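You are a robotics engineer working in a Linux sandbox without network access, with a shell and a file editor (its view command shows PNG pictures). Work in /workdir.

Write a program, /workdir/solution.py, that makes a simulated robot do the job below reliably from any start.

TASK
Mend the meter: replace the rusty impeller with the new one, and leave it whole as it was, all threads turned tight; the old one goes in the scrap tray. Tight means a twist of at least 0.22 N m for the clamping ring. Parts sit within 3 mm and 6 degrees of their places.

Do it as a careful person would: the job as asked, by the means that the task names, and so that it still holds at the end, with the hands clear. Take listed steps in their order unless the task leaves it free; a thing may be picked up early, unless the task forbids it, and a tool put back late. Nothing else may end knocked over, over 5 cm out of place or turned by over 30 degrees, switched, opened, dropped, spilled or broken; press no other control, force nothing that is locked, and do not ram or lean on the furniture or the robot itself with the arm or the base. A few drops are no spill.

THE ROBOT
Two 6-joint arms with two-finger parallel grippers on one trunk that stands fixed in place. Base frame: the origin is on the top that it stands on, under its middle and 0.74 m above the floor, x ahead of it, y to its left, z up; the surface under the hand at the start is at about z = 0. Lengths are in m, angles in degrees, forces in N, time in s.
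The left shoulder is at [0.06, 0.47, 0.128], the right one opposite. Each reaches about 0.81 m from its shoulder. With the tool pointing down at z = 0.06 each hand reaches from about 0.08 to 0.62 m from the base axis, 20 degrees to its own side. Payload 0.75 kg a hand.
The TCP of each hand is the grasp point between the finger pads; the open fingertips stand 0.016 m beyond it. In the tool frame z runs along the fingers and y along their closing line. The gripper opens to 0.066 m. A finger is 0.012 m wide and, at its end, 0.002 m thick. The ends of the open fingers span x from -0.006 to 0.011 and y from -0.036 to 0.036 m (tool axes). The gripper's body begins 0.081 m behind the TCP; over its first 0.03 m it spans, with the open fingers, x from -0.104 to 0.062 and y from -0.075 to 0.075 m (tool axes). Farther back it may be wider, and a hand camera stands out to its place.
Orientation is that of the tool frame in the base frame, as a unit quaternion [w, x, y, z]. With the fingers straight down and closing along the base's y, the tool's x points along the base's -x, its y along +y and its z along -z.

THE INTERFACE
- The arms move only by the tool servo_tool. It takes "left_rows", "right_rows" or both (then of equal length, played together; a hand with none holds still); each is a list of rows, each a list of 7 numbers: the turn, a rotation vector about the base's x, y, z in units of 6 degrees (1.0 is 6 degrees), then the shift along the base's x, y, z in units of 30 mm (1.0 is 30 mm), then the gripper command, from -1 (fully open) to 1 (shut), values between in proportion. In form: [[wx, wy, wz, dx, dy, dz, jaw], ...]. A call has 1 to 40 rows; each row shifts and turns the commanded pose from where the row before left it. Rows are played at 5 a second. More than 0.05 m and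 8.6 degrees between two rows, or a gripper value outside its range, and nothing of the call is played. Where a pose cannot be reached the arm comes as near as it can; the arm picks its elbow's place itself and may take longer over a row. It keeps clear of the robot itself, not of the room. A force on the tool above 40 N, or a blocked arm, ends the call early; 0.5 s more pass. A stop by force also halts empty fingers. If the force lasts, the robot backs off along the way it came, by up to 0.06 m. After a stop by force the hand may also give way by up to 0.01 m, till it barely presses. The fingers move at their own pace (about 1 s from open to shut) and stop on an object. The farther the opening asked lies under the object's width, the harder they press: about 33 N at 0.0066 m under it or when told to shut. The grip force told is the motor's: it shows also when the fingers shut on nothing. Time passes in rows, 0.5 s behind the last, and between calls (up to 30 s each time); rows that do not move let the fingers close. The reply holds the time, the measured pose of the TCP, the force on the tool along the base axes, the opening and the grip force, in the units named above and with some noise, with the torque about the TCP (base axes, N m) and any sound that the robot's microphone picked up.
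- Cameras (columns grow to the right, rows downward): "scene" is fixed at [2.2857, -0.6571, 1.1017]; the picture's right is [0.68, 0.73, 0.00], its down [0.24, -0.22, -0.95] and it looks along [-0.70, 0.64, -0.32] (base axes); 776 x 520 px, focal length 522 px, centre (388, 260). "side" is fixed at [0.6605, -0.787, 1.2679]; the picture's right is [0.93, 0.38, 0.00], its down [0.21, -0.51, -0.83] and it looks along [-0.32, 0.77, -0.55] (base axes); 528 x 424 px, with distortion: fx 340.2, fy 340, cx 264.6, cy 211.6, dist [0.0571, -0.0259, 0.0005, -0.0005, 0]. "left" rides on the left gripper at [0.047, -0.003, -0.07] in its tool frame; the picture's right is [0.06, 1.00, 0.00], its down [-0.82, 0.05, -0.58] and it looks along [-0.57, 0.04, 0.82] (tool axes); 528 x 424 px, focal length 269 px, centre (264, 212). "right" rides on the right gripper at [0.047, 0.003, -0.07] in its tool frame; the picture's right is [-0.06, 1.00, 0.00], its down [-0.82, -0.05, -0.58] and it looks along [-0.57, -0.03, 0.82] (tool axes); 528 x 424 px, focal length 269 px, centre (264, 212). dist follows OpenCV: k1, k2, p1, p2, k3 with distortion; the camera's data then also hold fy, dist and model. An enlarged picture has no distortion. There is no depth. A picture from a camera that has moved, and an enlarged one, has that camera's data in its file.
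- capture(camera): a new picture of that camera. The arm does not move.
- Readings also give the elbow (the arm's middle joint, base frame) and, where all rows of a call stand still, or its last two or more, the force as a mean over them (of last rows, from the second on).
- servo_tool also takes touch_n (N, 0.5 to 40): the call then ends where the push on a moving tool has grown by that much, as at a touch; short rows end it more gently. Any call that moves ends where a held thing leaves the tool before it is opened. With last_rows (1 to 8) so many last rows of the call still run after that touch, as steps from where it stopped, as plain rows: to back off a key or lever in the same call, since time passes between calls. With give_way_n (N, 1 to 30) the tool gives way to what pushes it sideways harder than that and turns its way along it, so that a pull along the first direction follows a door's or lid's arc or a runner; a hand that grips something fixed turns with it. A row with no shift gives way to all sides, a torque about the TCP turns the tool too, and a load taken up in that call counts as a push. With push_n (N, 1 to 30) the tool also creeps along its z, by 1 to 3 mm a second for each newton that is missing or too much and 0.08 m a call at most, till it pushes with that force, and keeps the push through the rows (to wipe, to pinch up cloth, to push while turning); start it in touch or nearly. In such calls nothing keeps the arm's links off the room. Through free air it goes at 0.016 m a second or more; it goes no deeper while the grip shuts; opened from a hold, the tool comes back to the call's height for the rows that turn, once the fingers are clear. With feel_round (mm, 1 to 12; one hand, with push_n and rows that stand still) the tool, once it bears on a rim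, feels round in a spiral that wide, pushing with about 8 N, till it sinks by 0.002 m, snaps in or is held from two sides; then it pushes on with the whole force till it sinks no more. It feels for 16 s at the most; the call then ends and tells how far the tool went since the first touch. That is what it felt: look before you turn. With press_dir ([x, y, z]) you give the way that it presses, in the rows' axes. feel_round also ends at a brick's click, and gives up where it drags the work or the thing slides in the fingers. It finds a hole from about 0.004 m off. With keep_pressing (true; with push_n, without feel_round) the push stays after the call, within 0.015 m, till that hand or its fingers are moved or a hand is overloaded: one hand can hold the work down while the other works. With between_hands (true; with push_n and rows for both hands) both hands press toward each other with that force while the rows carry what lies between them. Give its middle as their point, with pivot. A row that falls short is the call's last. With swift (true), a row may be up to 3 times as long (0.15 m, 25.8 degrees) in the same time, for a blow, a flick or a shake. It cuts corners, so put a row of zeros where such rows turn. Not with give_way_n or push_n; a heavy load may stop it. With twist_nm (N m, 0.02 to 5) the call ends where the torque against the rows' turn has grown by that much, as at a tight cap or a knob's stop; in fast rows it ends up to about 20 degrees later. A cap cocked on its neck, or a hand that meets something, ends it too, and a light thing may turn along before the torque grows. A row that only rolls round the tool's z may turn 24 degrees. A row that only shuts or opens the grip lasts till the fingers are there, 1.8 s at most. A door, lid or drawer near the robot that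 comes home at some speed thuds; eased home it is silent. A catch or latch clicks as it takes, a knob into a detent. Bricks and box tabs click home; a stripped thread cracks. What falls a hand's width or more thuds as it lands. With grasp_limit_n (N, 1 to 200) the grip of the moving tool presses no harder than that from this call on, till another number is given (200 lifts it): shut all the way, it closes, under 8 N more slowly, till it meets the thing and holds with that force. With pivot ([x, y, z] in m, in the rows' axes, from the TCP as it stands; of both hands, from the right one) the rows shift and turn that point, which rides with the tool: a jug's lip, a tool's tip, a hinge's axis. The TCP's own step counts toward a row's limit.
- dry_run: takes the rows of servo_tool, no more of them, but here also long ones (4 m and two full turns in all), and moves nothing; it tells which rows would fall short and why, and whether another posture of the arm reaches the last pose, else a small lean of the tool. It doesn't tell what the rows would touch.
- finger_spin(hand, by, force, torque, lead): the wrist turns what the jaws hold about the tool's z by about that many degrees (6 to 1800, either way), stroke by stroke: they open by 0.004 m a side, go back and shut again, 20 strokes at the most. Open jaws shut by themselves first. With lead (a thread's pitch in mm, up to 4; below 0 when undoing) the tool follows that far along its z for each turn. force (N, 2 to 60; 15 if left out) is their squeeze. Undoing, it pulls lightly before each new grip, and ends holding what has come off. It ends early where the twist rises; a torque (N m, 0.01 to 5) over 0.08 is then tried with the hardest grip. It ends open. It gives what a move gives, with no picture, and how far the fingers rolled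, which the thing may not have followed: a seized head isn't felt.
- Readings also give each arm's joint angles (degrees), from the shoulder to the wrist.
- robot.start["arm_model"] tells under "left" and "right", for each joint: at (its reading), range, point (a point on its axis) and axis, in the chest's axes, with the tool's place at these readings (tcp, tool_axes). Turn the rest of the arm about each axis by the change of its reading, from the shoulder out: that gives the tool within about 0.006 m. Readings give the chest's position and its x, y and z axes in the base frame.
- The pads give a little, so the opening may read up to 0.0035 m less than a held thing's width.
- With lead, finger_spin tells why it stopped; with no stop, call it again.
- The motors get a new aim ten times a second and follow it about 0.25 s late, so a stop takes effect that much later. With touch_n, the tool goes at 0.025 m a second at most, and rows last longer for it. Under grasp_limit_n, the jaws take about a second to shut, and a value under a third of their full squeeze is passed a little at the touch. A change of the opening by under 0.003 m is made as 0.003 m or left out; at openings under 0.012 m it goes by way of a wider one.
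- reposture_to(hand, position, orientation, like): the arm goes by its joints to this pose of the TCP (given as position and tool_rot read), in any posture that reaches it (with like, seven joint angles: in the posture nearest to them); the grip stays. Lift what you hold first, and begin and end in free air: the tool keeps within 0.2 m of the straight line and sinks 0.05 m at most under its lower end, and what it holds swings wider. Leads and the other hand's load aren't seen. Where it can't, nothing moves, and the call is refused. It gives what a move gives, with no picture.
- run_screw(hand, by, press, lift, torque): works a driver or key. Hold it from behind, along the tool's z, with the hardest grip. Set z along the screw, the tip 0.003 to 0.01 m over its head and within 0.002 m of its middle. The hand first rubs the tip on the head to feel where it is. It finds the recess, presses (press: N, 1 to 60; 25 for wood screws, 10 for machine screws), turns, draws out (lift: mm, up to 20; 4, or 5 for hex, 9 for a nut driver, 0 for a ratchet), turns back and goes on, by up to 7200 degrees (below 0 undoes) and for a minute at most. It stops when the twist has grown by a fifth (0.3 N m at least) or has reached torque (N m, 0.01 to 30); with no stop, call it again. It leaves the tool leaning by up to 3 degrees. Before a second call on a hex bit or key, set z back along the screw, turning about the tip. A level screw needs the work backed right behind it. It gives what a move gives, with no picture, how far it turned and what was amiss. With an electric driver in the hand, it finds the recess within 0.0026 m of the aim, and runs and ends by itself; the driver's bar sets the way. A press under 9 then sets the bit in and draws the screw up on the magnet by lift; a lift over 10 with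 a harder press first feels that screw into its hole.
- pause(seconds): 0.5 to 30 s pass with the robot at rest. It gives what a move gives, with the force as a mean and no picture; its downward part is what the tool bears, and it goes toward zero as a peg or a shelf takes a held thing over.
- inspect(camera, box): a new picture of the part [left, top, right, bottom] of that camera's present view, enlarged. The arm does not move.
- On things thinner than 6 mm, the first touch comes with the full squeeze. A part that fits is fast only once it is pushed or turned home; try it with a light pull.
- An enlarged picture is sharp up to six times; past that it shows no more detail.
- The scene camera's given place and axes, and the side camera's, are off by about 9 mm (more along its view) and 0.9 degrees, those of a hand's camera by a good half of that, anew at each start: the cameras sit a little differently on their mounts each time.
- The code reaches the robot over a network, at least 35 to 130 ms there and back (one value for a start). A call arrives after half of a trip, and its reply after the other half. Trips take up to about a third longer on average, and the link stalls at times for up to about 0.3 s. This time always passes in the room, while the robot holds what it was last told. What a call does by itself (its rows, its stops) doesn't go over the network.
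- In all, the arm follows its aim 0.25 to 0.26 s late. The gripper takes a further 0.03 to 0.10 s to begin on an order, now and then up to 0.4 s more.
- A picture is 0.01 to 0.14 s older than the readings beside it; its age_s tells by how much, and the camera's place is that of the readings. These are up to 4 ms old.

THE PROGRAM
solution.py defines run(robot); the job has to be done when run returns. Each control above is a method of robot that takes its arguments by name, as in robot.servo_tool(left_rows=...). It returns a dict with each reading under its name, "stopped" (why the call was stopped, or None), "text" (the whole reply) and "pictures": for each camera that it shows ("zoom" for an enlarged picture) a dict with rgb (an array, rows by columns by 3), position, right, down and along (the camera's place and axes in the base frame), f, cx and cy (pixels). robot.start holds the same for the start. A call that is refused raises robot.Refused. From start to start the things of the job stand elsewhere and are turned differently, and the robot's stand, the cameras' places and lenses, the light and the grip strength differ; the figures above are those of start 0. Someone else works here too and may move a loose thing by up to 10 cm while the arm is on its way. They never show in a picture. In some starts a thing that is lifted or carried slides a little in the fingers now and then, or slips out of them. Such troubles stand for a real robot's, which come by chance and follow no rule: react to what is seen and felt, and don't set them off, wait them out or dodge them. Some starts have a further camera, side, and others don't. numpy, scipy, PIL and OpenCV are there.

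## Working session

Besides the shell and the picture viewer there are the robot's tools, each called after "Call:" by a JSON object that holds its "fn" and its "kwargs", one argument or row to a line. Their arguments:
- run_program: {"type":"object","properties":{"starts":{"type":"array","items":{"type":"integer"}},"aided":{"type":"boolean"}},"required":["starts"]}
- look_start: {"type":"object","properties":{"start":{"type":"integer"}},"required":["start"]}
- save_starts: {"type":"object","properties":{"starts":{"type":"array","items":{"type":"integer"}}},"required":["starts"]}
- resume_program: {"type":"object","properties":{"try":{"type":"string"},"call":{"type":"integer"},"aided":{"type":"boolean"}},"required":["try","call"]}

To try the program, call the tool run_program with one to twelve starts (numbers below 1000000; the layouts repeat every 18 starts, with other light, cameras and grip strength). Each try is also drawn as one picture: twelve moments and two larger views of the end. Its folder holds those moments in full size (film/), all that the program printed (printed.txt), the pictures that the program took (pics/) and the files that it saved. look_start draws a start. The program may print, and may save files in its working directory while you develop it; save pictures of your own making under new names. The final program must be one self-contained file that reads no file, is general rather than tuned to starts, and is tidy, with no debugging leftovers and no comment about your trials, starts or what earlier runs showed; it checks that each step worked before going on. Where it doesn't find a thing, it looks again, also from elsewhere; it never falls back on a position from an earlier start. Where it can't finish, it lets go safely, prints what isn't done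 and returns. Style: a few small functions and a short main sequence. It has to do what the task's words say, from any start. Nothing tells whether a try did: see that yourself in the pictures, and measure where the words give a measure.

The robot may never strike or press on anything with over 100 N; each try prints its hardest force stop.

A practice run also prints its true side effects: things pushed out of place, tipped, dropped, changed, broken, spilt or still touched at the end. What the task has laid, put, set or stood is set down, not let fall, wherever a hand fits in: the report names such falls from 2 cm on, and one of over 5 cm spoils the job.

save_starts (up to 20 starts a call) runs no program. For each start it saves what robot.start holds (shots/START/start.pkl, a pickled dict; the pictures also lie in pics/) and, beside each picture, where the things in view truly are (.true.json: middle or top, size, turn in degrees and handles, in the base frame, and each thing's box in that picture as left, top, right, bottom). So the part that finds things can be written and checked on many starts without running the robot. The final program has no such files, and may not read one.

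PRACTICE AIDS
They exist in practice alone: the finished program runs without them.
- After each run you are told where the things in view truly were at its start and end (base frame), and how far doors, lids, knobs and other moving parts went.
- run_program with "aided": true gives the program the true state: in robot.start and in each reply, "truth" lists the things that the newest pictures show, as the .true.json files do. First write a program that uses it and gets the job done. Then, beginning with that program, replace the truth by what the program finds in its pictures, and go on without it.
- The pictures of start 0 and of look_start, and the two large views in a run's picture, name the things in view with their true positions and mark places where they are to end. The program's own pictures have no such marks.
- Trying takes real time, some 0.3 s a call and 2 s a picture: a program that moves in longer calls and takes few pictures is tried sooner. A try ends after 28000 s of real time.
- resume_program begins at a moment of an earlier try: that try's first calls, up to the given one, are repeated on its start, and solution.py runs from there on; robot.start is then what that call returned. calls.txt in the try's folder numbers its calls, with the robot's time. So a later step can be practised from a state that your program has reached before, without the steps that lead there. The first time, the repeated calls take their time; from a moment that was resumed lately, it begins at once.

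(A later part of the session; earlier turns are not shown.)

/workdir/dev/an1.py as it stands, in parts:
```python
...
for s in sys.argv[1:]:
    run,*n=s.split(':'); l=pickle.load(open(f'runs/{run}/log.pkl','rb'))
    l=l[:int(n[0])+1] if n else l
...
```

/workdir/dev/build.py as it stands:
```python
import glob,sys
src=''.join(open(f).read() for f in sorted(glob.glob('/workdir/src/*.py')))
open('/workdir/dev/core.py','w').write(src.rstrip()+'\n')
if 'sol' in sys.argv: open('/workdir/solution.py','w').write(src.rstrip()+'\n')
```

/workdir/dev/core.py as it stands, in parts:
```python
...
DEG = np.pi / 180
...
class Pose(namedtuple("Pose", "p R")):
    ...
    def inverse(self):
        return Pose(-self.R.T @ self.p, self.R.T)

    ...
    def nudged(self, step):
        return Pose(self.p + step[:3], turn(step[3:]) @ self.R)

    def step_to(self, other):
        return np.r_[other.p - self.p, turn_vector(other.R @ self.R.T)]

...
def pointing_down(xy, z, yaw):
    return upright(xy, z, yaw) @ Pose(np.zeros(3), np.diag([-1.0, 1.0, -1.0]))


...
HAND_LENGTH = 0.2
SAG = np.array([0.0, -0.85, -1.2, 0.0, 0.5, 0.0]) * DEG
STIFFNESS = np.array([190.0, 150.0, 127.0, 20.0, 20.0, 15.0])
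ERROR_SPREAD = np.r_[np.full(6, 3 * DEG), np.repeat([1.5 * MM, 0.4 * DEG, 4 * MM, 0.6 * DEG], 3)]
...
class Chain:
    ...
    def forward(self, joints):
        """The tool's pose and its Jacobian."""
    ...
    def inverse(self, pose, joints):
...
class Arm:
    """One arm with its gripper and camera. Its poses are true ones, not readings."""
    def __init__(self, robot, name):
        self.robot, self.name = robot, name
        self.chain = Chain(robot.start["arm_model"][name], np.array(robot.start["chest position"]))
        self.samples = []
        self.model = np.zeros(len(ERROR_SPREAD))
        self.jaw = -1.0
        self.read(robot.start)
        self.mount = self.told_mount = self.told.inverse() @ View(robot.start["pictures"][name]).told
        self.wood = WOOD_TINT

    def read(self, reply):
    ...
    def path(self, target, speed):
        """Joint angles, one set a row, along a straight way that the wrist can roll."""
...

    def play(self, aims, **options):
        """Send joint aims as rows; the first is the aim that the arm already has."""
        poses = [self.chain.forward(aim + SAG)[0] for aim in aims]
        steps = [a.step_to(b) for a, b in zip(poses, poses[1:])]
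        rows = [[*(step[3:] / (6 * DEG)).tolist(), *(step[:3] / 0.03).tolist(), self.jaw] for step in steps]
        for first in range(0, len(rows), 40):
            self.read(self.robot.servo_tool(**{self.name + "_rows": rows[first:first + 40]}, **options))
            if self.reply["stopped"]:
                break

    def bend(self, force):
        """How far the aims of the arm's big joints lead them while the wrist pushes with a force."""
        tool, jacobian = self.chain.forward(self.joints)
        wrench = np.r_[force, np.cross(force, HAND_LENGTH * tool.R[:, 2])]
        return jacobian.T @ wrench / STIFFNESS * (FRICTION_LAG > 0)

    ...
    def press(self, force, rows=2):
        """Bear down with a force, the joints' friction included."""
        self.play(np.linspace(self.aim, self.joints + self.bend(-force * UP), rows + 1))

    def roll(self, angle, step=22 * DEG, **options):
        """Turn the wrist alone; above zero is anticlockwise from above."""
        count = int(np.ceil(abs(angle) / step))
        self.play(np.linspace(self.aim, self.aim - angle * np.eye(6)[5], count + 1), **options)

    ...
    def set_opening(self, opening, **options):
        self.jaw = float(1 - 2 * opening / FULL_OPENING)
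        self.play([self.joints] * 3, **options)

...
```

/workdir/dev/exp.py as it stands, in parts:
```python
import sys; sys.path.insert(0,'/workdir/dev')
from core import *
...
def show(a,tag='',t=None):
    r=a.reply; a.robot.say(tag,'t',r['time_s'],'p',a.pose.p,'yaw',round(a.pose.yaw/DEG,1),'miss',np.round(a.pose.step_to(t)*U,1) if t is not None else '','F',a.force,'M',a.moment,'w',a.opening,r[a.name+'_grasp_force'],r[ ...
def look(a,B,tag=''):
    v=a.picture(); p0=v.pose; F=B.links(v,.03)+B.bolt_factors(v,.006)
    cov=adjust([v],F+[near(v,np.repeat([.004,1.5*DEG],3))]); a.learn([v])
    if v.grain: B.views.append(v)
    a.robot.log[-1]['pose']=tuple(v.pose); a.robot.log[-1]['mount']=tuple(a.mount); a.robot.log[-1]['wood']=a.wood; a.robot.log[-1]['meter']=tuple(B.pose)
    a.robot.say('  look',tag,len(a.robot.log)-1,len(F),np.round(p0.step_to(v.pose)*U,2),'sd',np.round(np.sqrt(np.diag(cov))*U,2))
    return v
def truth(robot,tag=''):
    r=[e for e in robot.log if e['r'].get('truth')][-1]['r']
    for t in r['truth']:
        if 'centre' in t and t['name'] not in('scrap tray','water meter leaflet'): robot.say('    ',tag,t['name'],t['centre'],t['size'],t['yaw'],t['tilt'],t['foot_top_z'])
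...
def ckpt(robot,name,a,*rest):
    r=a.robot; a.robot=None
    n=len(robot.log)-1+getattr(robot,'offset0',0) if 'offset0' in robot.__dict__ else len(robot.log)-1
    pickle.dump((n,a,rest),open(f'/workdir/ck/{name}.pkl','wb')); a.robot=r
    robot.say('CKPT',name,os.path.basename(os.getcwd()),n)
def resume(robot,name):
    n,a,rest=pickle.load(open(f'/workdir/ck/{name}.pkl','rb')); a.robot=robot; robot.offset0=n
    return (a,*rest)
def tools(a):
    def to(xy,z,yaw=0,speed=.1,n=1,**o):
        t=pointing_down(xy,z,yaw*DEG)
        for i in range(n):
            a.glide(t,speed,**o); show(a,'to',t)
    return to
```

```bash
cd /workdir; cat runs/013_start0/log.txt | grep -v -e "impeller" -e register -e hood  | cut -c1-170
```

```text
to t 345.6 p [0.2448 0.     0.1263] yaw -0.0 miss [ 0.2 -0.   3.7  0.1 -0.2  0. ] F [ 0.7  0.6 -4.8] M [ 0.14 -0.02  0.01] w 0.0656 0.1  
to t 349.2 p [ 0.132  -0.2748  0.1344] yaw 0.1 miss [-2.  -2.2 -4.4 -0.6  0.1 -0.1] F [4.2 5.3 1.9] M [ 0.11 -0.09  0.11] w 0.0656 0.0  
to t 350.4 p [ 0.1299 -0.2793  0.0786] yaw 0.0 miss [ 0.1  2.3  1.4  0.5 -0.3 -0. ] F [2.1 1.1 3.2] M [-0.05  0.03  0.05] w 0.0656 0.1  
  look  4 5 [ 0.55  0.89  0.56 -0.    0.07  0.04] sd [0.05 0.09 0.05 0.03 0.02 0.01]
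to t 353.0 p [ 0.1303 -0.2762  0.0543] yaw -0.0 miss [-0.3 -0.8  0.7  0.5 -0.2  0. ] F [2.5 0.8 3.6] M [-0.06  0.09  0.08] w 0.0446 0.1  
to t 353.8 p [ 0.1295 -0.2785  0.0399] yaw -0.1 miss [ 0.5  1.5  2.1  0.5 -0.2  0.1] F [2.  1.6 3.3] M [-0.12  0.1   0.08] w 0.0446 0.0  
to t 354.5 p [ 0.1298 -0.2778  0.0326] yaw -0.0 miss [ 0.2  0.8  2.4  0.5 -0.1  0. ] F [0.2 1.7 3.2] M [-0.09  0.08 -0.01] w 0.0446 0.0  
shut t 355.9 p [ 0.1299 -0.2784  0.0311] yaw -0.0 miss  F [3.3 5.4 1.3] M [-0.13  0.21  0.06] w 0.022 33.2  
      sealing plate [0.13, -0.28, 0.014] [0.043, 0.043, 0.028] 89.0 0 [0.0, 0.029]
      clamping ring [0.361, -0.061, 0.008] [0.058, 0.058, 0.016] -72.0 0 [0.0, 0.016]
to t 357.6 p [ 0.1298 -0.2759  0.1413] yaw -0.2 miss [ 0.2 -1.1 -1.3 -0.4 -0.2  0.2] F [-2.1 -0.1 -4.2] M [ 0.08 -0.12 -0.1 ] w 0.022 33.0  
to t 361.2 p [ 0.2421 -0.003   0.1456] yaw -0.1 miss [ 2.9  3.   4.4  0.4 -0.2  0.1] F [ -5.8 -14.   -3.2] M [ 0.08 -0.01 -0.09] w 0.022 32.9  
to t 362.0 p [0.2453 0.0004 0.1316] yaw -0.1 miss [-0.3 -0.4 -1.6  0.2 -0.1  0.1] F [-0.4  2.7  4. ] M [-0.01  0.04 -0.07] w 0.022 33.3  
  look  13 7 [-0.   -0.14  0.03  0.08 -0.01 -0.02] sd [0.04 0.1  0.03 0.02 0.01 0.01]
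      sealing plate [0.246, 0.0, 0.115] [0.043, 0.043, 0.028] 89.0 0 [0.1, 0.129]
      clamping ring [0.361, -0.061, 0.008] [0.058, 0.058, 0.016] -72.0 0 [0.0, 0.016]
to t 363.1 p [0.2456 0.0002 0.1187] yaw -0.2 miss [-0.6 -0.2  1.3  0.4 -0.1  0.2] F [0.4 3.  4.4] M [-0.09  0.1  -0.05] w 0.022 32.9  
to t 363.9 p [0.246  0.0004 0.1095] yaw -0.1 miss [-1.  -0.4  0.5  0.6 -0.1  0.1] F [0.1 2.4 3.6] M [-0.07  0.11 -0.08] w 0.022 32.5  
to t 364.6 p [ 0.2452 -0.0008  0.0989] yaw 0.3 miss [-0.2  0.8  3.1  0.3 -0.  -0.3] F [ 6.1 14.5  0.1] M [-0.1  -0.01 -0.13] w 0.022 32.9  
to t 365.4 p [ 0.2438 -0.0011  0.0952] yaw 0.4 miss [ 1.2  1.1  0.8  0.  -0.  -0.4] F [1.9 2.3 4.4] M [-0.14 -0.01  0.15] w 0.022 32.4  
to t 366.2 p [ 0.2446 -0.0005  0.0891] yaw 0.2 miss [ 0.4  0.5  1.9  0.4 -0.  -0.2] F [-2.4 -5.   1.7] M [-0.07  0.    0.14] w 0.022 32.6  
push t 367.1 p [ 0.2445 -0.0002  0.0867] yaw -0.0 miss  F [-1.7 -5.5  6.3] M [ 0.21 -0.17 -0.01] w 0.022 32.9  
  look  20 6 [-0.04  0.   -0.37 -0.08 -0.07 -0.  ] sd [0.07 0.16 0.08 0.04 0.02 0.02]
      sealing plate [0.245, -0.001, 0.07] [0.043, 0.043, 0.028] 89.0 0 [0.056, 0.085]
      clamping ring [0.361, -0.061, 0.008] [0.058, 0.058, 0.016] -72.0 0 [0.0, 0.016]
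to t 371.0 p [ 0.2451 -0.0005  0.1264] yaw -0.1 miss [-0.1  0.5  3.6  0.6 -0.2  0.1] F [-1.1 -1.  -4.7] M [ 0.08 -0.1   0.  ] w 0.045 0.1  
  look  25 7 [-0.07 -0.47  0.2   0.08  0.06  0.02] sd [0.05 0.1  0.04 0.02 0.01 0.01]
      sealing plate [0.245, 0.0, 0.07] [0.043, 0.043, 0.028] 89.0 2 [0.055, 0.085]
      clamping ring [0.361, -0.061, 0.008] [0.058, 0.058, 0.016] -72.0 0 [0.0, 0.016]
to t 374.7 p [ 0.3645 -0.062   0.1187] yaw -0.8 miss [-3.5  1.   1.3  0.  -0.3  0.8] F [ -8.7 -12.7  -2.5] M [-0.01  0.01 -0.13] w 0.066 0.0  
to t 376.0 p [ 0.3617 -0.0624  0.0713] yaw -0.3 miss [-0.7  1.4 -1.3 -0.1 -0.3  0.3] F [1.2 1.7 3.6] M [-0.01  0.14 -0.13] w 0.066 0.1  
  look  28 5 [-0.56  0.65  0.27 -0.08  0.07 -0.03] sd [0.07 0.1  0.06 0.03 0.02 0.01]
to t 377.5 p [ 0.3604 -0.0603  0.0436] yaw 0.1 miss [ 0.6 -0.7  1.4  0.2 -0.4 -0.1] F [1.  1.5 3.1] M [-0.05  0.1  -0.11] w 0.066 0.1  
to t 378.5 p [ 0.36   -0.0617  0.0281] yaw 0.3 miss [ 1.   0.7  1.9  0.1 -0.3 -0.3] F [1.1 2.4 2.9] M [-0.07  0.14 -0.18] w 0.066 0.1  
to t 379.3 p [ 0.3598 -0.0617  0.0194] yaw 0.3 miss [ 1.2  0.7  1.6  0.2 -0.3 -0.3] F [1.2 1.5 3.3] M [-0.03  0.14  0.  ] w 0.066 0.1  
  look  32 5 [-0.23  0.2   0.4   0.02  0.02  0.06] sd [0.06 0.11 0.09 0.03 0.04 0.03]
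shut t 381.4 p [ 0.3592 -0.0617  0.0188] yaw 0.4 miss  F [4.9 4.8 6.2] M [0.09 0.16 0.03] w 0.0569 32.7  
  look  34 5 [ 0.17 -0.31  0.17  0.03  0.01  0.  ] sd [0.06 0.1  0.08 0.03 0.03 0.03]
      sealing plate [0.245, 0.0, 0.07] [0.043, 0.043, 0.028] 89.0 2 [0.055, 0.085]
      clamping ring [0.361, -0.063, 0.008] [0.058, 0.058, 0.016] -72.0 0 [0.0, 0.016]
to t 383.6 p [ 0.3645 -0.0572  0.1331] yaw 0.2 miss [-3.5 -3.8 -3.1 -0.7  0.8 -0.1] F [-0.5  0.4 -6.6] M [0.1  0.   0.12] w 0.0569 32.9  
to t 388.8 p [ 0.2447 -0.0001  0.127 ] yaw 157.1 miss [0.3 0.1 8.  0.3 0.5 0.9] F [-1.  -1.7 -2.2] M [-0.11  0.   -0.09] w 0.0569 33.1  
to t 389.5 p [0.2434 0.0008 0.1134] yaw 158.6 miss [ 1.6 -0.8  1.6  0.1 -0.  -0.6] F [0.6 2.1 3.3] M [-0.16 -0.06 -0.11] w 0.0569 32.7  
  look  38 3 [-0.19 -0.88  0.09  0.19 -0.13 -0.12] sd [0.16 0.19 0.08 0.04 0.04 0.02]
      sealing plate [0.245, 0.0, 0.07] [0.043, 0.043, 0.028] 89.0 2 [0.055, 0.085]
      clamping ring [0.242, 0.002, 0.103] [0.058, 0.058, 0.016] 86.0 1 [0.094, 0.111]
CKPT ringover 013_start0 339
to t 392.1 p [ 0.2437 -0.0001  0.1019] yaw 158.4 miss [ 1.3  0.1  3.1  0.3 -0.  -0.4] F [1.4 2.3 1.9] M [-0.08  0.13  0.08] w 0.0569 32.6  
to t 392.9 p [ 0.2458 -0.0014  0.0917] yaw 158.2 miss [-0.8  1.4  5.3  1.1 -0.3 -0.2] F [1.  2.7 3.2] M [-0.07  0.1   0.1 ] w 0.0569 32.8  
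to t 393.7 p [ 0.2458 -0.0012  0.0862] yaw 158.0 miss [-0.8  1.2  4.8  0.5 -0.2 -0. ] F [ 6.6 14.9 -1.6] M [-0.15  0.1   0.09] w 0.0569 32.5  
to t 394.4 p [ 0.2454 -0.0008  0.0845] yaw 157.9 miss [-0.4  0.8  1.5  0.2 -0.1  0.1] F [ 5.2 12.9  1.4] M [-0.14 -0.1   0.13] w 0.0569 33.4  
push t 395.4 p [ 0.2461 -0.0013  0.0809] yaw 157.7 miss  F [ 2.4  5.9 10.9] M [-0.04 -0.09  0.12] w 0.0565 30.7  
  look  45 6 [ 0.27  0.67 -0.07 -0.13  0.11  0.12] sd [0.1  0.07 0.06 0.02 0.02 0.01]
      sealing plate [0.245, 0.0, 0.07] [0.043, 0.043, 0.028] 89.0 2 [0.055, 0.085]
      clamping ring [0.245, 0.0, 0.071] [0.058, 0.058, 0.016] 80.0 0 [0.063, 0.079]
turn t 397.4 p [ 0.2444 -0.0007  0.0797] yaw 68.2 miss  F [-0.2 -7.7  4.3] M [0.44 0.22 0.16] w 0.0565 31.6  
turn t 398.9 p [0.2442 0.0009 0.0792] yaw -21.8 miss  F [ 3.8  8.4 10.4] M [-0.22  0.13  0.17] w 0.0565 31.8  
  look  48 6 [-0.24 -0.67  0.2   0.08 -0.04  0.13] sd [0.1  0.12 0.09 0.02 0.03 0.02]
      sealing plate [0.245, 0.0, 0.07] [0.043, 0.043, 0.028] 89.0 2 [0.055, 0.085]
      clamping ring [0.245, 0.0, 0.07] [0.058, 0.058, 0.016] -100.0 0 [0.062, 0.078]
open t 401.4 p [0.2444 0.0015 0.0816] yaw -21.8 miss  F [-0.9 -5.1 -4.9] M [ 0.14 -0.06  0.13] w 0.066 0.1  
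rollback t 403.8 p [0.2457 0.0038 0.0824] yaw 157.0 miss  F [ 5.8 14.9  0.5] M [-0.15  0.01 -0.08] w 0.066 0.0  
shut t 406.4 p [0.2443 0.     0.0821] yaw 157.4 miss  F [ 0.1  0.9 11.9] M [-0.27  0.26  0.05] w 0.057 33.4  
turn t 408.0 p [0.2447 0.0003 0.0797] yaw 68.4 miss  F [ -4.1 -10.9   4.4] M [0.51 0.7  0.15] w 0.0568 31.4  
turn t 409.6 p [0.2451 0.0008 0.0784] yaw -21.5 miss  F [-2.9 -8.8  4.6] M [0.26 0.06 0.15] w 0.0569 32.4  
  look  56 6 [-0.16  0.09  0.07  0.04  0.05  0.  ] sd [0.12 0.13 0.08 0.03 0.03 0.02]
      sealing plate [0.245, 0.0, 0.07] [0.043, 0.043, 0.028] 89.0 2 [0.055, 0.085]
      clamping ring [0.245, 0.0, 0.069] [0.058, 0.058, 0.016] 80.0 0 [0.061, 0.077]
open t 412.1 p [0.2452 0.0006 0.0787] yaw -22.3 miss  F [-0.6 -3.1 -3.1] M [0.16 0.04 0.09] w 0.066 0.0  
rollback t 414.4 p [0.247  0.0011 0.0765] yaw 156.6 miss  F [ 6.6 15.6 -0.4] M [-0.08  0.05 -0.13] w 0.066 0.1  
shut t 416.5 p [ 0.2465 -0.0006  0.0766] yaw 157.2 miss  F [2.9 8.1 5.6] M [ 0.01 -0.22 -0.18] w 0.0568 32.8  
turn t 419.3 p [ 0.244  -0.0014  0.074 ] yaw 68.6 miss  F [2.7 6.7 5.5] M [0.11 0.63 0.19] w 0.0565 32.0  
turn t 420.9 p [0.2429 0.0014 0.0733] yaw -21.3 miss  F [-1.9 -3.   0.9] M [-0.19  0.22  0.15] w 0.0566 32.5  
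  look  64 6 [ 0.09 -0.24 -0.02 -0.04  0.01  0.03] sd [0.11 0.11 0.07 0.02 0.02 0.02]
      sealing plate [0.245, 0.0, 0.07] [0.043, 0.043, 0.028] 89.0 2 [0.055, 0.085]
      clamping ring [0.245, 0.0, 0.068] [0.058, 0.058, 0.016] -101.0 0 [0.06, 0.077]
open t 423.4 p [ 0.2419 -0.002   0.0735] yaw -21.9 miss  F [-0.7 -2.9  0.3] M [0.03 0.08 0.11] w 0.066 0.0  
rollback t 425.9 p [ 0.2464 -0.0044  0.0739] yaw 156.9 miss  F [ -5.8 -13.4  -2.2] M [ 0.1  -0.06 -0.11] w 0.066 0.0  
shut t 428.5 p [ 0.2479 -0.0012  0.0731] yaw 157.3 miss  F [-0.2 -5.4  9.8] M [ 0.77 -0.18 -0.05] w 0.0574 33.2  
turn t 430.2 p [ 0.2433 -0.0025  0.0682] yaw 68.6 miss  F [2.3 2.6 7. ] M [0.18 0.32 0.15] w 0.0568 30.6  
turn t 432.1 p [ 0.2317 -0.0004  0.0689] yaw 3.2 miss  F [-3.3 -4.3 -0.4] M [ 0.61 -0.27 -0.33] w 0.0538 28.4 stopped in row 5 (right hand): the torque grew by the amount
time_s: 432.1
left_position: [0.2961, 0.4516, 0.3267]
left_tool_rot: [0.01, 0.001, 1.0, -0.001]
left_force: [0.0, 0.0, -0.6]
left_moment: [0.01, -0.01, 0.02]
left_grip_width: 0.066
left_grasp_force: 0.0
left_joint angles: [4.4, -20.8, 0.0, 92.0, 0.0, 107.8, 4.3]
left_elbow: [0.0091, 0.474, 0.43]
right_position: [0.2346, -0.0017, 0.069]
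right_tool_rot: [0.01, -0.003, 0.997, -0.082]
right_force: [-3.3, -4.3, -0.4]
right_moment: [0.61, -0.27, -0.33]
right_grip_width: 0.0538
right_grasp_force: 28.4
right_joint angles: [71.2, 38.9, 0.0, 62.2, -4.1, 87.4, 71.2]
right_elbow: [0.136, -0.2481, 0.3239]
right joints allow a turn about the tool's z of: [100.0, -240.0]
chest position: [0.0001, -0.0, 0.1279]
chest axes: [[1.0, 0.0, 0.0], [0.0, 1.0, 0.0], [0.0, 0.0, 1.0]]
stopped in row 5 (right hand): the torque grew by the amount asked; the commanded pose is now the measured one
  look  72 6 [-0.23  0.8   0.12 -0.02 -0.08 -0.29] sd [0.14 0.25 0.17 0.04 0.04 0.04]
      sealing plate [0.245, 0.0, 0.07] [0.043, 0.043, 0.028] 89.0 2 [0.055, 0.085]
      clamping ring [0.245, 0.0, 0.068] [0.058, 0.058, 0.016] 139.0 0 [0.06, 0.076]
CKPT tight 013_start0 373
```

```bash
cd /workdir; python3 - <<'E'
s=open('src/40_arm.py').read()
s=s.replace("SAG = np.array([0.0, -0.85, -1.2, 0.0, 0.5, 0.0]) * DEG\n","")
s=s.replace("        self.mount = self.told_mount =","        self.command = pointing_down(self.told.p, self.told.p[2] + 0.01, self.told.yaw)\n        self.mount = self.told_mount =")
a=s.index("    def play("); b=s.index("    def bend(")
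s=s[:a]+'''    def play(self, aims, **options):
        """Send joint aims as rows; the first is the aim that the arm already has."""
        sag = self.chain.inverse(self.command, self.joints) - aims[0]
        poses = [self.chain.forward(aim + sag)[0] for aim in aims]
        for first in range(0, len(poses) - 1, 40):
            part = poses[first:first + 41]
            steps = [a.step_to(b) for a, b in zip(part, part[1:])]
            rows = [[*(step[3:] / (6 * DEG)).tolist(), *(step[:3] / 0.03).tolist(), self.jaw] for step in steps]
            self.read(self.robot.servo_tool(**{self.name + "_rows": rows}, **options))
            self.command = self.told if self.reply["stopped"] else part[-1]
            if self.reply["stopped"]:
                break

'''+s[b:]
open('src/40_arm.py','w').write(s)
E
python3 dev/build.py
cat > dev/patchck.py <<'E'
import sys; sys.path.insert(0,'/workdir/dev')
from core import *
import pickle
log=[]
for s in ['007_start0:64','008_start0','010_start0','011_start0','012_start0','013_start0']:
    run,*n=s.split(':'); l=pickle.load(open(f'runs/{run}/log.pkl','rb'))
    l=l[:int(n[0])+1] if n else l
    log+=l if not log else l[1:]
class R: start=log[0]['r']
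a=Arm(R,'right'); cmd=pointing_down(a.told.p,a.told.p[2]+.01,0); C={}
for i,e in enumerate(log):
    if e['name']=='servo_tool' and 'right_rows' in e['kw']:
        for r in e['kw']['right_rows']: cmd=cmd.nudged(np.r_[np.array(r[3:6])*.03,np.array(r[:3])*6*DEG])
    C[i]=cmd
for name in ('ring','plate','open','newin','newdone','ringover'):
    n,a,rest=pickle.load(open(f'ck/{name}.pkl','rb')); a.command=C[n]; print(name,n,(a.told.step_to(a.command)*np.repeat([1000,57.3],3)).round(1))
    pickle.dump((n,a,rest),open(f'ck/{name}.pkl','wb'))
E
python3 dev/patchck.py
cat > solution.py <<'E'
import sys; sys.path.insert(0,'/workdir/dev')
from exp import *
@main
def run(robot):
    a,B=resume(robot,'ringover'); M=(.245,0); to=tools(a)
    for z in (.105,.097,.091,.086): to(M,z,158)
    a.press(7); show(a,'push'); look(a,B); truth(robot)
    for k in range(5):
        a.roll(-180*DEG); show(a,'turn')
        look(a,B); truth(robot)
        a.press(0); a.set_opening(.066); show(a,'open')
        a.roll(180*DEG); show(a,'rollback')
        a.set_opening(0); show(a,'shut')
    robot.pause(seconds=.5); ckpt(robot,'nearly',a,B)
    for k in range(60):
        a.roll(-4*DEG); show(a,'turn')
        if a.moment[2]>.6: break
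    look(a,B); truth(robot)
    robot.pause(seconds=.5); ckpt(robot,'tight',a,B)
E
```

```text
ring 64 [ 3.6  1.4  6.6  0.6 -0.4 -0.2]
plate 204 [ 1.3  1.2  9.4  0.6 -0.3 -0.2]
open 231 [ 3.4  5.5 13.6  1.1 -0.8 -0. ]
newin 285 [ 3.   2.   7.2  0.1 -0.1 -0.1]
newdone 300 [ 1.2  3.8 22.6  2.  -0.8 -0.3]
ringover 339 [ 0.4  1.8  7.3  0.9 -0.3  0. ]
```

Call:
{"fn": "resume_program", "kwargs": {
  "try": "013_start0",
  "call": 339,
  "aided": true
}}

```text
start 0: the program ran to its end; ended at 488 s after 99 calls; force stops 0; side effects: none; picture: runs/014_start0/film.png
truly, at the start (base frame, m): new impeller middle [0.141, -0.167, 0.025], turned 99.0 degrees; meter register middle [0.245, 0.0, 0.087], turned 90.0 degrees; meter hood middle [0.245, 0.0, 0.077], turned 90.0 degrees; scrap top [0.02, 0.14, 0.004], turned 90.0 degrees; scrap tray middle [0.02, 0.14, 0.015], turned 90.0 degrees
truly, at the end (base frame, m): new impeller middle [0.245, 0.001, 0.053], turned 99.0 degrees; sealing plate middle [0.245, 0.0, 0.07], turned -65.0 degrees; meter register middle [0.22, -0.201, 0.013], turned 90.0 degrees; clamping ring middle [0.245, 0.0, 0.068], turned 82.0 degrees; meter hood middle [0.342, -0.16, 0.027], turned 90.0 degrees; rusty impeller middle [0.251, -0.289, 0.025], turned 91.0 degrees; scrap top [0.02, 0.14, 0.004], turned 90.0 degrees; scrap tray middle [0.02, 0.14, 0.015], turned 90.0 degrees; water meter leaflet middle [-0.184, -0.03, 0.133], turned 90.0 degrees
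```

```bash
cd /workdir; cat runs/014_start0/log.txt | grep -v -e "impeller" -e register -e hood -e plate -e look | cut -c1-150
```

```text
to t 391.9 p [ 0.2438 -0.0002  0.1023] yaw 158.4 miss [ 1.2  0.2  2.7  0.3 -0.  -0.4] F [1.4 3.2 3.3] M [-0.06  0.11  0.08] w 0.0569 33.1  
to t 392.7 p [ 0.2463 -0.0005  0.0945] yaw 158.0 miss [-1.3  0.5  2.5  0.3 -0.1 -0. ] F [1.2 2.3 3.3] M [-0.13 -0.01  0.1 ] w 0.0569 32.9  
to t 393.4 p [ 0.2465 -0.0011  0.0885] yaw 157.8 miss [-1.5  1.1  2.5  0.8 -0.1  0.2] F [1.3 2.6 2.4] M [-0.07  0.08  0.04] w 0.0569 33.3  
to t 394.2 p [ 0.2465 -0.0016  0.0825] yaw 157.8 miss [-1.5  1.6  3.5  0.6 -0.   0.2] F [ 5.4 11.8 -0.3] M [-0.1   0.    0.09] w 0.057 33.2  
push t 395.1 p [ 0.2466 -0.0016  0.0816] yaw 157.8 miss  F [ 0.7  0.9 11. ] M [-0.01 -0.12 -0.01] w 0.0568 32.2  
      clamping ring [0.245, 0.0, 0.071] [0.058, 0.058, 0.016] 84.0 0 [0.063, 0.079]
turn t 397.8 p [0.2437 0.001  0.0802] yaw -21.5 miss  F [1.  0.1 8.8] M [0.03 0.11 0.13] w 0.0568 32.7  
      clamping ring [0.245, 0.0, 0.07] [0.058, 0.058, 0.016] -96.0 0 [0.062, 0.078]
open t 400.2 p [0.243  0.0007 0.0804] yaw -21.9 miss  F [ 1.8  4.2 -2.1] M [-0.02 -0.08  0.1 ] w 0.066 0.1  
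rollback t 402.6 p [ 0.2443 -0.0027  0.0815] yaw 156.9 miss  F [-1.5 -4.1 -3. ] M [-0.02  0.1  -0.12] w 0.066 0.0  
shut t 404.3 p [ 0.2454 -0.0004  0.0824] yaw 157.7 miss  F [-2.7 -8.2 -1.2] M [0.2  0.01 0.  ] w 0.0569 32.9  
turn t 406.6 p [0.2455 0.     0.082 ] yaw -21.5 miss  F [2.7 3.6 0.1] M [0.28 0.01 0.11] w 0.0568 32.0  
      clamping ring [0.245, 0.0, 0.069] [0.058, 0.058, 0.016] 83.0 0 [0.061, 0.077]
open t 409.0 p [0.2462 0.0014 0.0823] yaw -21.8 miss  F [1.7 4.4 0.2] M [-0.13 -0.03  0.12] w 0.066 0.0  
rollback t 411.4 p [ 0.2465 -0.0021  0.084 ] yaw 157.0 miss  F [-4.2 -9.3 -2.3] M [ 0.07  0.05 -0.12] w 0.066 0.0  
shut t 413.1 p [ 0.2467 -0.0009  0.0844] yaw 157.5 miss  F [-1.2 -4.6 -0.4] M [ 0.11  0.04 -0.03] w 0.0566 32.8  
turn t 415.4 p [0.2444 0.0009 0.0841] yaw -21.7 miss  F [ 3.7 11.4  4.4] M [-0.13  0.21  0.12] w 0.0564 32.2  
      clamping ring [0.245, 0.0, 0.068] [0.058, 0.058, 0.016] -97.0 0 [0.06, 0.076]
open t 417.8 p [0.2451 0.0022 0.0842] yaw -21.9 miss  F [ 0.4  2.3 -2.6] M [-0.11  0.15 -0.04] w 0.066 0.0  
rollback t 420.2 p [0.2471 0.0019 0.0887] yaw 157.1 miss  F [-2.7 -6.5 -2.6] M [ 0.13 -0.05 -0.1 ] w 0.066 0.1  
shut t 421.6 p [ 0.2455 -0.0006  0.0887] yaw 157.7 miss  F [-3.  -8.8  0.6] M [ 0.07 -0.08 -0.03] w 0.0564 32.9  
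turn t 423.9 p [ 0.2452 -0.0002  0.088 ] yaw -21.6 miss  F [-2.2 -5.6  3. ] M [ 0.2  -0.03  0.15] w 0.0564 32.8  
      clamping ring [0.245, 0.0, 0.068] [0.058, 0.058, 0.016] 83.0 0 [0.06, 0.076]
open t 426.3 p [0.2467 0.0033 0.0899] yaw -22.0 miss  F [-0.5  1.1 -4.1] M [-0.08  0.07 -0.04] w 0.066 0.2  
rollback t 428.7 p [0.248  0.0034 0.0959] yaw 156.9 miss  F [-2.8 -7.7 -4.2] M [ 0.12 -0.06 -0.08] w 0.066 0.0  
shut t 430.2 p [ 0.2465 -0.0001  0.0965] yaw 157.6 miss  F [-4.2 -9.3  0. ] M [-0.31  0.22  0.01] w 0.0214 33.5  
turn t 432.6 p [ 0.249  -0.0002  0.0972] yaw -21.1 miss  F [-0.3 -4.9  4.6] M [ 0.18 -0.07  0.37] w 0.0212 32.8  
      clamping ring [0.245, 0.0, 0.068] [0.058, 0.058, 0.016] 82.0 0 [0.06, 0.076]
open t 435.5 p [0.2513 0.0063 0.104 ] yaw -22.4 miss  F [ 2.   2.6 -3.9] M [-0.11 -0.01  0.1 ] w 0.066 0.1  
rollback t 438.1 p [0.2515 0.0048 0.1061] yaw 156.8 miss  F [-2.  -3.1 -3.7] M [ 0.05 -0.11 -0.06] w 0.066 0.1  
shut t 439.8 p [0.2514 0.006  0.1076] yaw 157.2 miss  F [ 0.2  2.6 -2.8] M [ 0.1  -0.07  0.05] w 0.0 24.2  
CKPT nearly 014_start0 376
turn t 442.0 p [0.2512 0.0056 0.1081] yaw 153.8 miss  F [-2.7 -5.4 -4.6] M [ 0.13 -0.05  0.1 ] w 0.0 24.0  
turn t 442.8 p [0.2522 0.0063 0.1082] yaw 149.7 miss  F [ 2.7  4.8 -1.3] M [-0.04  0.06  0.1 ] w 0.0 24.1  
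turn t 443.6 p [0.2519 0.0062 0.1084] yaw 145.7 miss  F [ 1.6  0.6 -3.1] M [ 0.08 -0.05  0.07] w 0.0 23.7  
turn t 444.3 p [0.2519 0.0062 0.1085] yaw 141.6 miss  F [ 1.   3.8 -1.2] M [-0.01  0.02  0.15] w 0.0 24.1  
turn t 445.1 p [0.2518 0.0062 0.1086] yaw 137.8 miss  F [ 1.9  5.5 -0.4] M [-0.12  0.03  0.11] w 0.0 24.3  
turn t 445.9 p [0.251  0.0071 0.1087] yaw 134.1 miss  F [ 3.  10.   0.1] M [-0.14 -0.02  0.12] w 0.0 23.6  
turn t 446.6 p [0.2509 0.0073 0.1085] yaw 129.6 miss  F [ 6.6 14.1  1.4] M [-0.1   0.1   0.16] w 0.0 24.3  
turn t 447.4 p [0.2513 0.0072 0.1083] yaw 125.7 miss  F [ 4.8 13.   0.5] M [-0.06 -0.01  0.15] w 0.0 24.1  
turn t 448.2 p [0.251  0.0066 0.1084] yaw 122.0 miss  F [ 4.5 11.9 -1.1] M [-0.09  0.05  0.1 ] w 0.0 23.8  
turn t 449.0 p [0.2507 0.0067 0.1085] yaw 117.6 miss  F [ 2.4  6.1 -0.7] M [-0.03  0.05  0.13] w 0.0 23.5  
turn t 449.7 p [0.2507 0.0067 0.1086] yaw 113.7 miss  F [ 1.8  3.8 -2.2] M [ 0.1  -0.01  0.09] w 0.0 23.9  
turn t 450.5 p [0.2506 0.0067 0.1087] yaw 109.9 miss  F [ 1.7  6.9 -0.8] M [-0.11  0.03  0.11] w 0.0 23.4  
turn t 451.2 p [0.2506 0.0067 0.1088] yaw 105.9 miss  F [ 2.1  5.4 -0.8] M [-0.06  0.06  0.1 ] w 0.0 24.3  
turn t 452.0 p [0.2506 0.0068 0.1089] yaw 101.7 miss  F [ 5.4 12.4  0.1] M [-0.1   0.13  0.08] w 0.0 23.6  
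turn t 452.7 p [0.2507 0.0071 0.1089] yaw 97.8 miss  F [ 5.  12.9  0.7] M [-0.08  0.1   0.11] w 0.0 24.4  
turn t 453.5 p [0.2508 0.0072 0.1089] yaw 93.8 miss  F [ 4.9 12.7  0.8] M [-0.11  0.1   0.09] w 0.0 23.8  
turn t 454.3 p [0.2501 0.0062 0.1091] yaw 89.8 miss  F [ 3.5  5.3 -0.1] M [-0.13  0.04  0.09] w 0.0 24.3  
turn t 455.0 p [0.2501 0.0064 0.1092] yaw 85.8 miss  F [ 3.1  5.5 -0.4] M [-0.04  0.02  0.14] w 0.0 24.1  
turn t 455.8 p [0.25   0.0064 0.1093] yaw 82.1 miss  F [ 1.7  4.9 -0.6] M [-0.03  0.05  0.11] w 0.0 24.4  
turn t 456.5 p [0.2499 0.0064 0.1094] yaw 77.9 miss  F [ 2.3  6.  -0.6] M [-0.07  0.08  0.1 ] w 0.0 23.6  
turn t 457.3 p [0.2499 0.0064 0.1094] yaw 74.1 miss  F [ 1.3  6.  -0.9] M [-0.08  0.05  0.13] w 0.0 24.0  
turn t 458.0 p [0.2498 0.0065 0.1095] yaw 70.1 miss  F [ 2.9  6.7 -0.5] M [-0.11  0.02  0.12] w 0.0 24.1  
turn t 458.8 p [0.2498 0.0065 0.1096] yaw 65.9 miss  F [ 3.   5.9 -0.4] M [-0.02  0.04  0.09] w 0.0 23.7  
turn t 459.6 p [0.2496 0.0067 0.1096] yaw 61.8 miss  F [3.  9.1 0.5] M [-0.15  0.08  0.11] w 0.0 23.9  
turn t 460.3 p [0.2496 0.0068 0.1097] yaw 58.0 miss  F [ 4.7  8.2 -0.5] M [-0.08  0.1   0.12] w 0.0 24.5  
turn t 461.1 p [0.2501 0.0075 0.1097] yaw 54.1 miss  F [ 4.3 11.3  0. ] M [-0.11  0.09  0.11] w 0.0 24.2  
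turn t 461.8 p [0.2498 0.0077 0.109 ] yaw 50.1 miss  F [ 4.9 12.4  0.7] M [-0.04  0.06  0.09] w 0.0 23.8  
turn t 462.6 p [0.2499 0.0077 0.1087] yaw 46.2 miss  F [ 6.2 14.4  0.6] M [-0.13  0.06  0.1 ] w 0.0 23.9  
turn t 463.3 p [0.2499 0.0077 0.1088] yaw 41.9 miss  F [ 3.1  6.3 -1.7] M [0.09 0.07 0.13] w 0.0 23.6  
turn t 464.1 p [0.2499 0.0077 0.1089] yaw 38.2 miss  F [ 5.2 14.5  0.5] M [-0.1   0.05  0.08] w 0.0 23.9  
turn t 464.8 p [0.25   0.0078 0.1085] yaw 34.2 miss  F [ 6.5 14.3  2.2] M [-0.1   0.11  0.11] w 0.0 23.9  
turn t 465.6 p [0.2496 0.0061 0.1087] yaw 30.1 miss  F [-2.2 -6.5 -3.6] M [ 0.07 -0.11  0.15] w 0.0 23.9  
turn t 466.3 p [0.25   0.0065 0.109 ] yaw 26.1 miss  F [-1.8 -1.2 -3.1] M [ 0.07 -0.05  0.14] w 0.0 23.9  
turn t 467.1 p [0.25   0.0064 0.1092] yaw 22.2 miss  F [ 0.1 -1.2 -2.8] M [ 0.15 -0.03  0.08] w 0.0 24.0  
turn t 467.9 p [0.25   0.0065 0.1093] yaw 18.0 miss  F [ 3.3  5.7 -0.2] M [-0.06 -0.01  0.12] w 0.0 24.5  
turn t 468.6 p [0.2506 0.0074 0.109 ] yaw 13.9 miss  F [ 4.9 12.4  0.8] M [-0.12  0.07  0.07] w 0.0 24.0  
turn t 469.4 p [0.2508 0.008  0.109 ] yaw 9.9 miss  F [ 5.  12.1  0.8] M [-0.08  0.09  0.11] w 0.0 23.9  
turn t 470.1 p [0.251  0.0086 0.1092] yaw 5.9 miss  F [ 5.4 12.4  0.4] M [-0.09  0.11  0.11] w 0.0 23.5  
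turn t 470.9 p [0.2502 0.0074 0.1091] yaw 1.8 miss  F [ 2.4  6.1 -0.2] M [-0.1   0.11  0.07] w 0.0 23.5  
turn t 471.6 p [0.2504 0.0075 0.1092] yaw -2.0 miss  F [3.4 9.1 0.5] M [-0.09  0.11  0.09] w 0.0 24.0  
turn t 472.4 p [0.2504 0.0075 0.1093] yaw -6.0 miss  F [3.4 7.9 0.3] M [-0.13  0.05  0.12] w 0.0 23.3  
turn t 473.1 p [0.251  0.0079 0.1094] yaw -10.1 miss  F [3.7 8.3 0.5] M [-0.13  0.05  0.11] w 0.0 24.2  
turn t 473.9 p [0.2514 0.0085 0.1091] yaw -14.1 miss  F [ 5.  14.7  1.3] M [-0.11  0.11  0.13] w 0.0 24.5  
turn t 474.6 p [0.2508 0.0075 0.1091] yaw -17.9 miss  F [ 0.4  1.3 -1.1] M [ 0.06 -0.11  0.11] w 0.0 23.0  
turn t 475.4 p [0.2509 0.0075 0.1092] yaw -22.1 miss  F [ 2.3  5.4 -0.7] M [-0.1   0.07  0.08] w 0.0 24.3  
turn t 476.2 p [0.2514 0.0078 0.1093] yaw -26.2 miss  F [3.2 8.5 0.4] M [-0.12  0.07  0.11] w 0.0 24.3  
turn t 476.9 p [0.2514 0.0073 0.1093] yaw -30.2 miss  F [ 0.7  0.6 -2.4] M [ 0.07 -0.09  0.14] w 0.0 23.8  
turn t 477.7 p [0.2514 0.0074 0.1094] yaw -34.5 miss  F [ 1.8  3.1 -1.1] M [0.06 0.06 0.09] w 0.0 24.1  
turn t 478.4 p [0.2521 0.0077 0.1096] yaw -38.4 miss  F [ 2.4  5.8 -0.2] M [-0.12  0.04  0.1 ] w 0.0 23.6  
turn t 479.2 p [0.2518 0.007  0.1099] yaw -42.3 miss  F [ 0.5  1.2 -3. ] M [ 0.07 -0.06  0.13] w 0.0 23.7  
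turn t 480.0 p [0.2518 0.0069 0.11  ] yaw -46.5 miss  F [ 0.8  2.9 -1.2] M [0.05 0.   0.07] w 0.0 24.0  
turn t 480.8 p [0.2518 0.0069 0.1101] yaw -50.2 miss  F [ 1.6  2.  -1.3] M [0.01 0.01 0.12] w 0.0 23.9  
turn t 481.5 p [0.252  0.0072 0.1102] yaw -54.3 miss  F [ 2.2  4.3 -0.1] M [-0.07  0.08  0.12] w 0.0 23.7  
turn t 482.3 p [0.2524 0.0077 0.1101] yaw -58.4 miss  F [ 4.9 11.1  0.8] M [-0.08  0.09  0.12] w 0.0 24.0  
turn t 483.1 p [0.2522 0.0065 0.1101] yaw -62.3 miss  F [-0.3 -2.1 -1.9] M [ 0.11 -0.05  0.13] w 0.0 23.6  
turn t 483.8 p [0.2522 0.0067 0.1102] yaw -66.3 miss  F [ 1.7  3.5 -0.3] M [-0.1   0.1   0.12] w 0.0 24.2  
turn t 484.6 p [0.2527 0.0067 0.1103] yaw -70.5 miss  F [ 1.5  0.7 -0.6] M [-0.06  0.01  0.13] w 0.0 23.6  
turn t 485.3 p [0.2527 0.0068 0.1104] yaw -74.4 miss  F [ 0.9  2.  -1.4] M [-0.08  0.05  0.16] w 0.0 23.6  
turn t 486.1 p [0.2522 0.006  0.1105] yaw -78.2 miss  F [-0.6 -2.5 -2.6] M [ 0.1  -0.08  0.14] w 0.0 23.3  
turn t 486.8 p [0.2523 0.0062 0.1106] yaw -82.4 miss  F [ 1.  -1.4 -0.7] M [-0.09  0.09  0.09] w 0.0 23.6  
      clamping ring [0.245, 0.0, 0.068] [0.058, 0.058, 0.016] 82.0 0 [0.06, 0.076]
CKPT tight 014_start0 438
```

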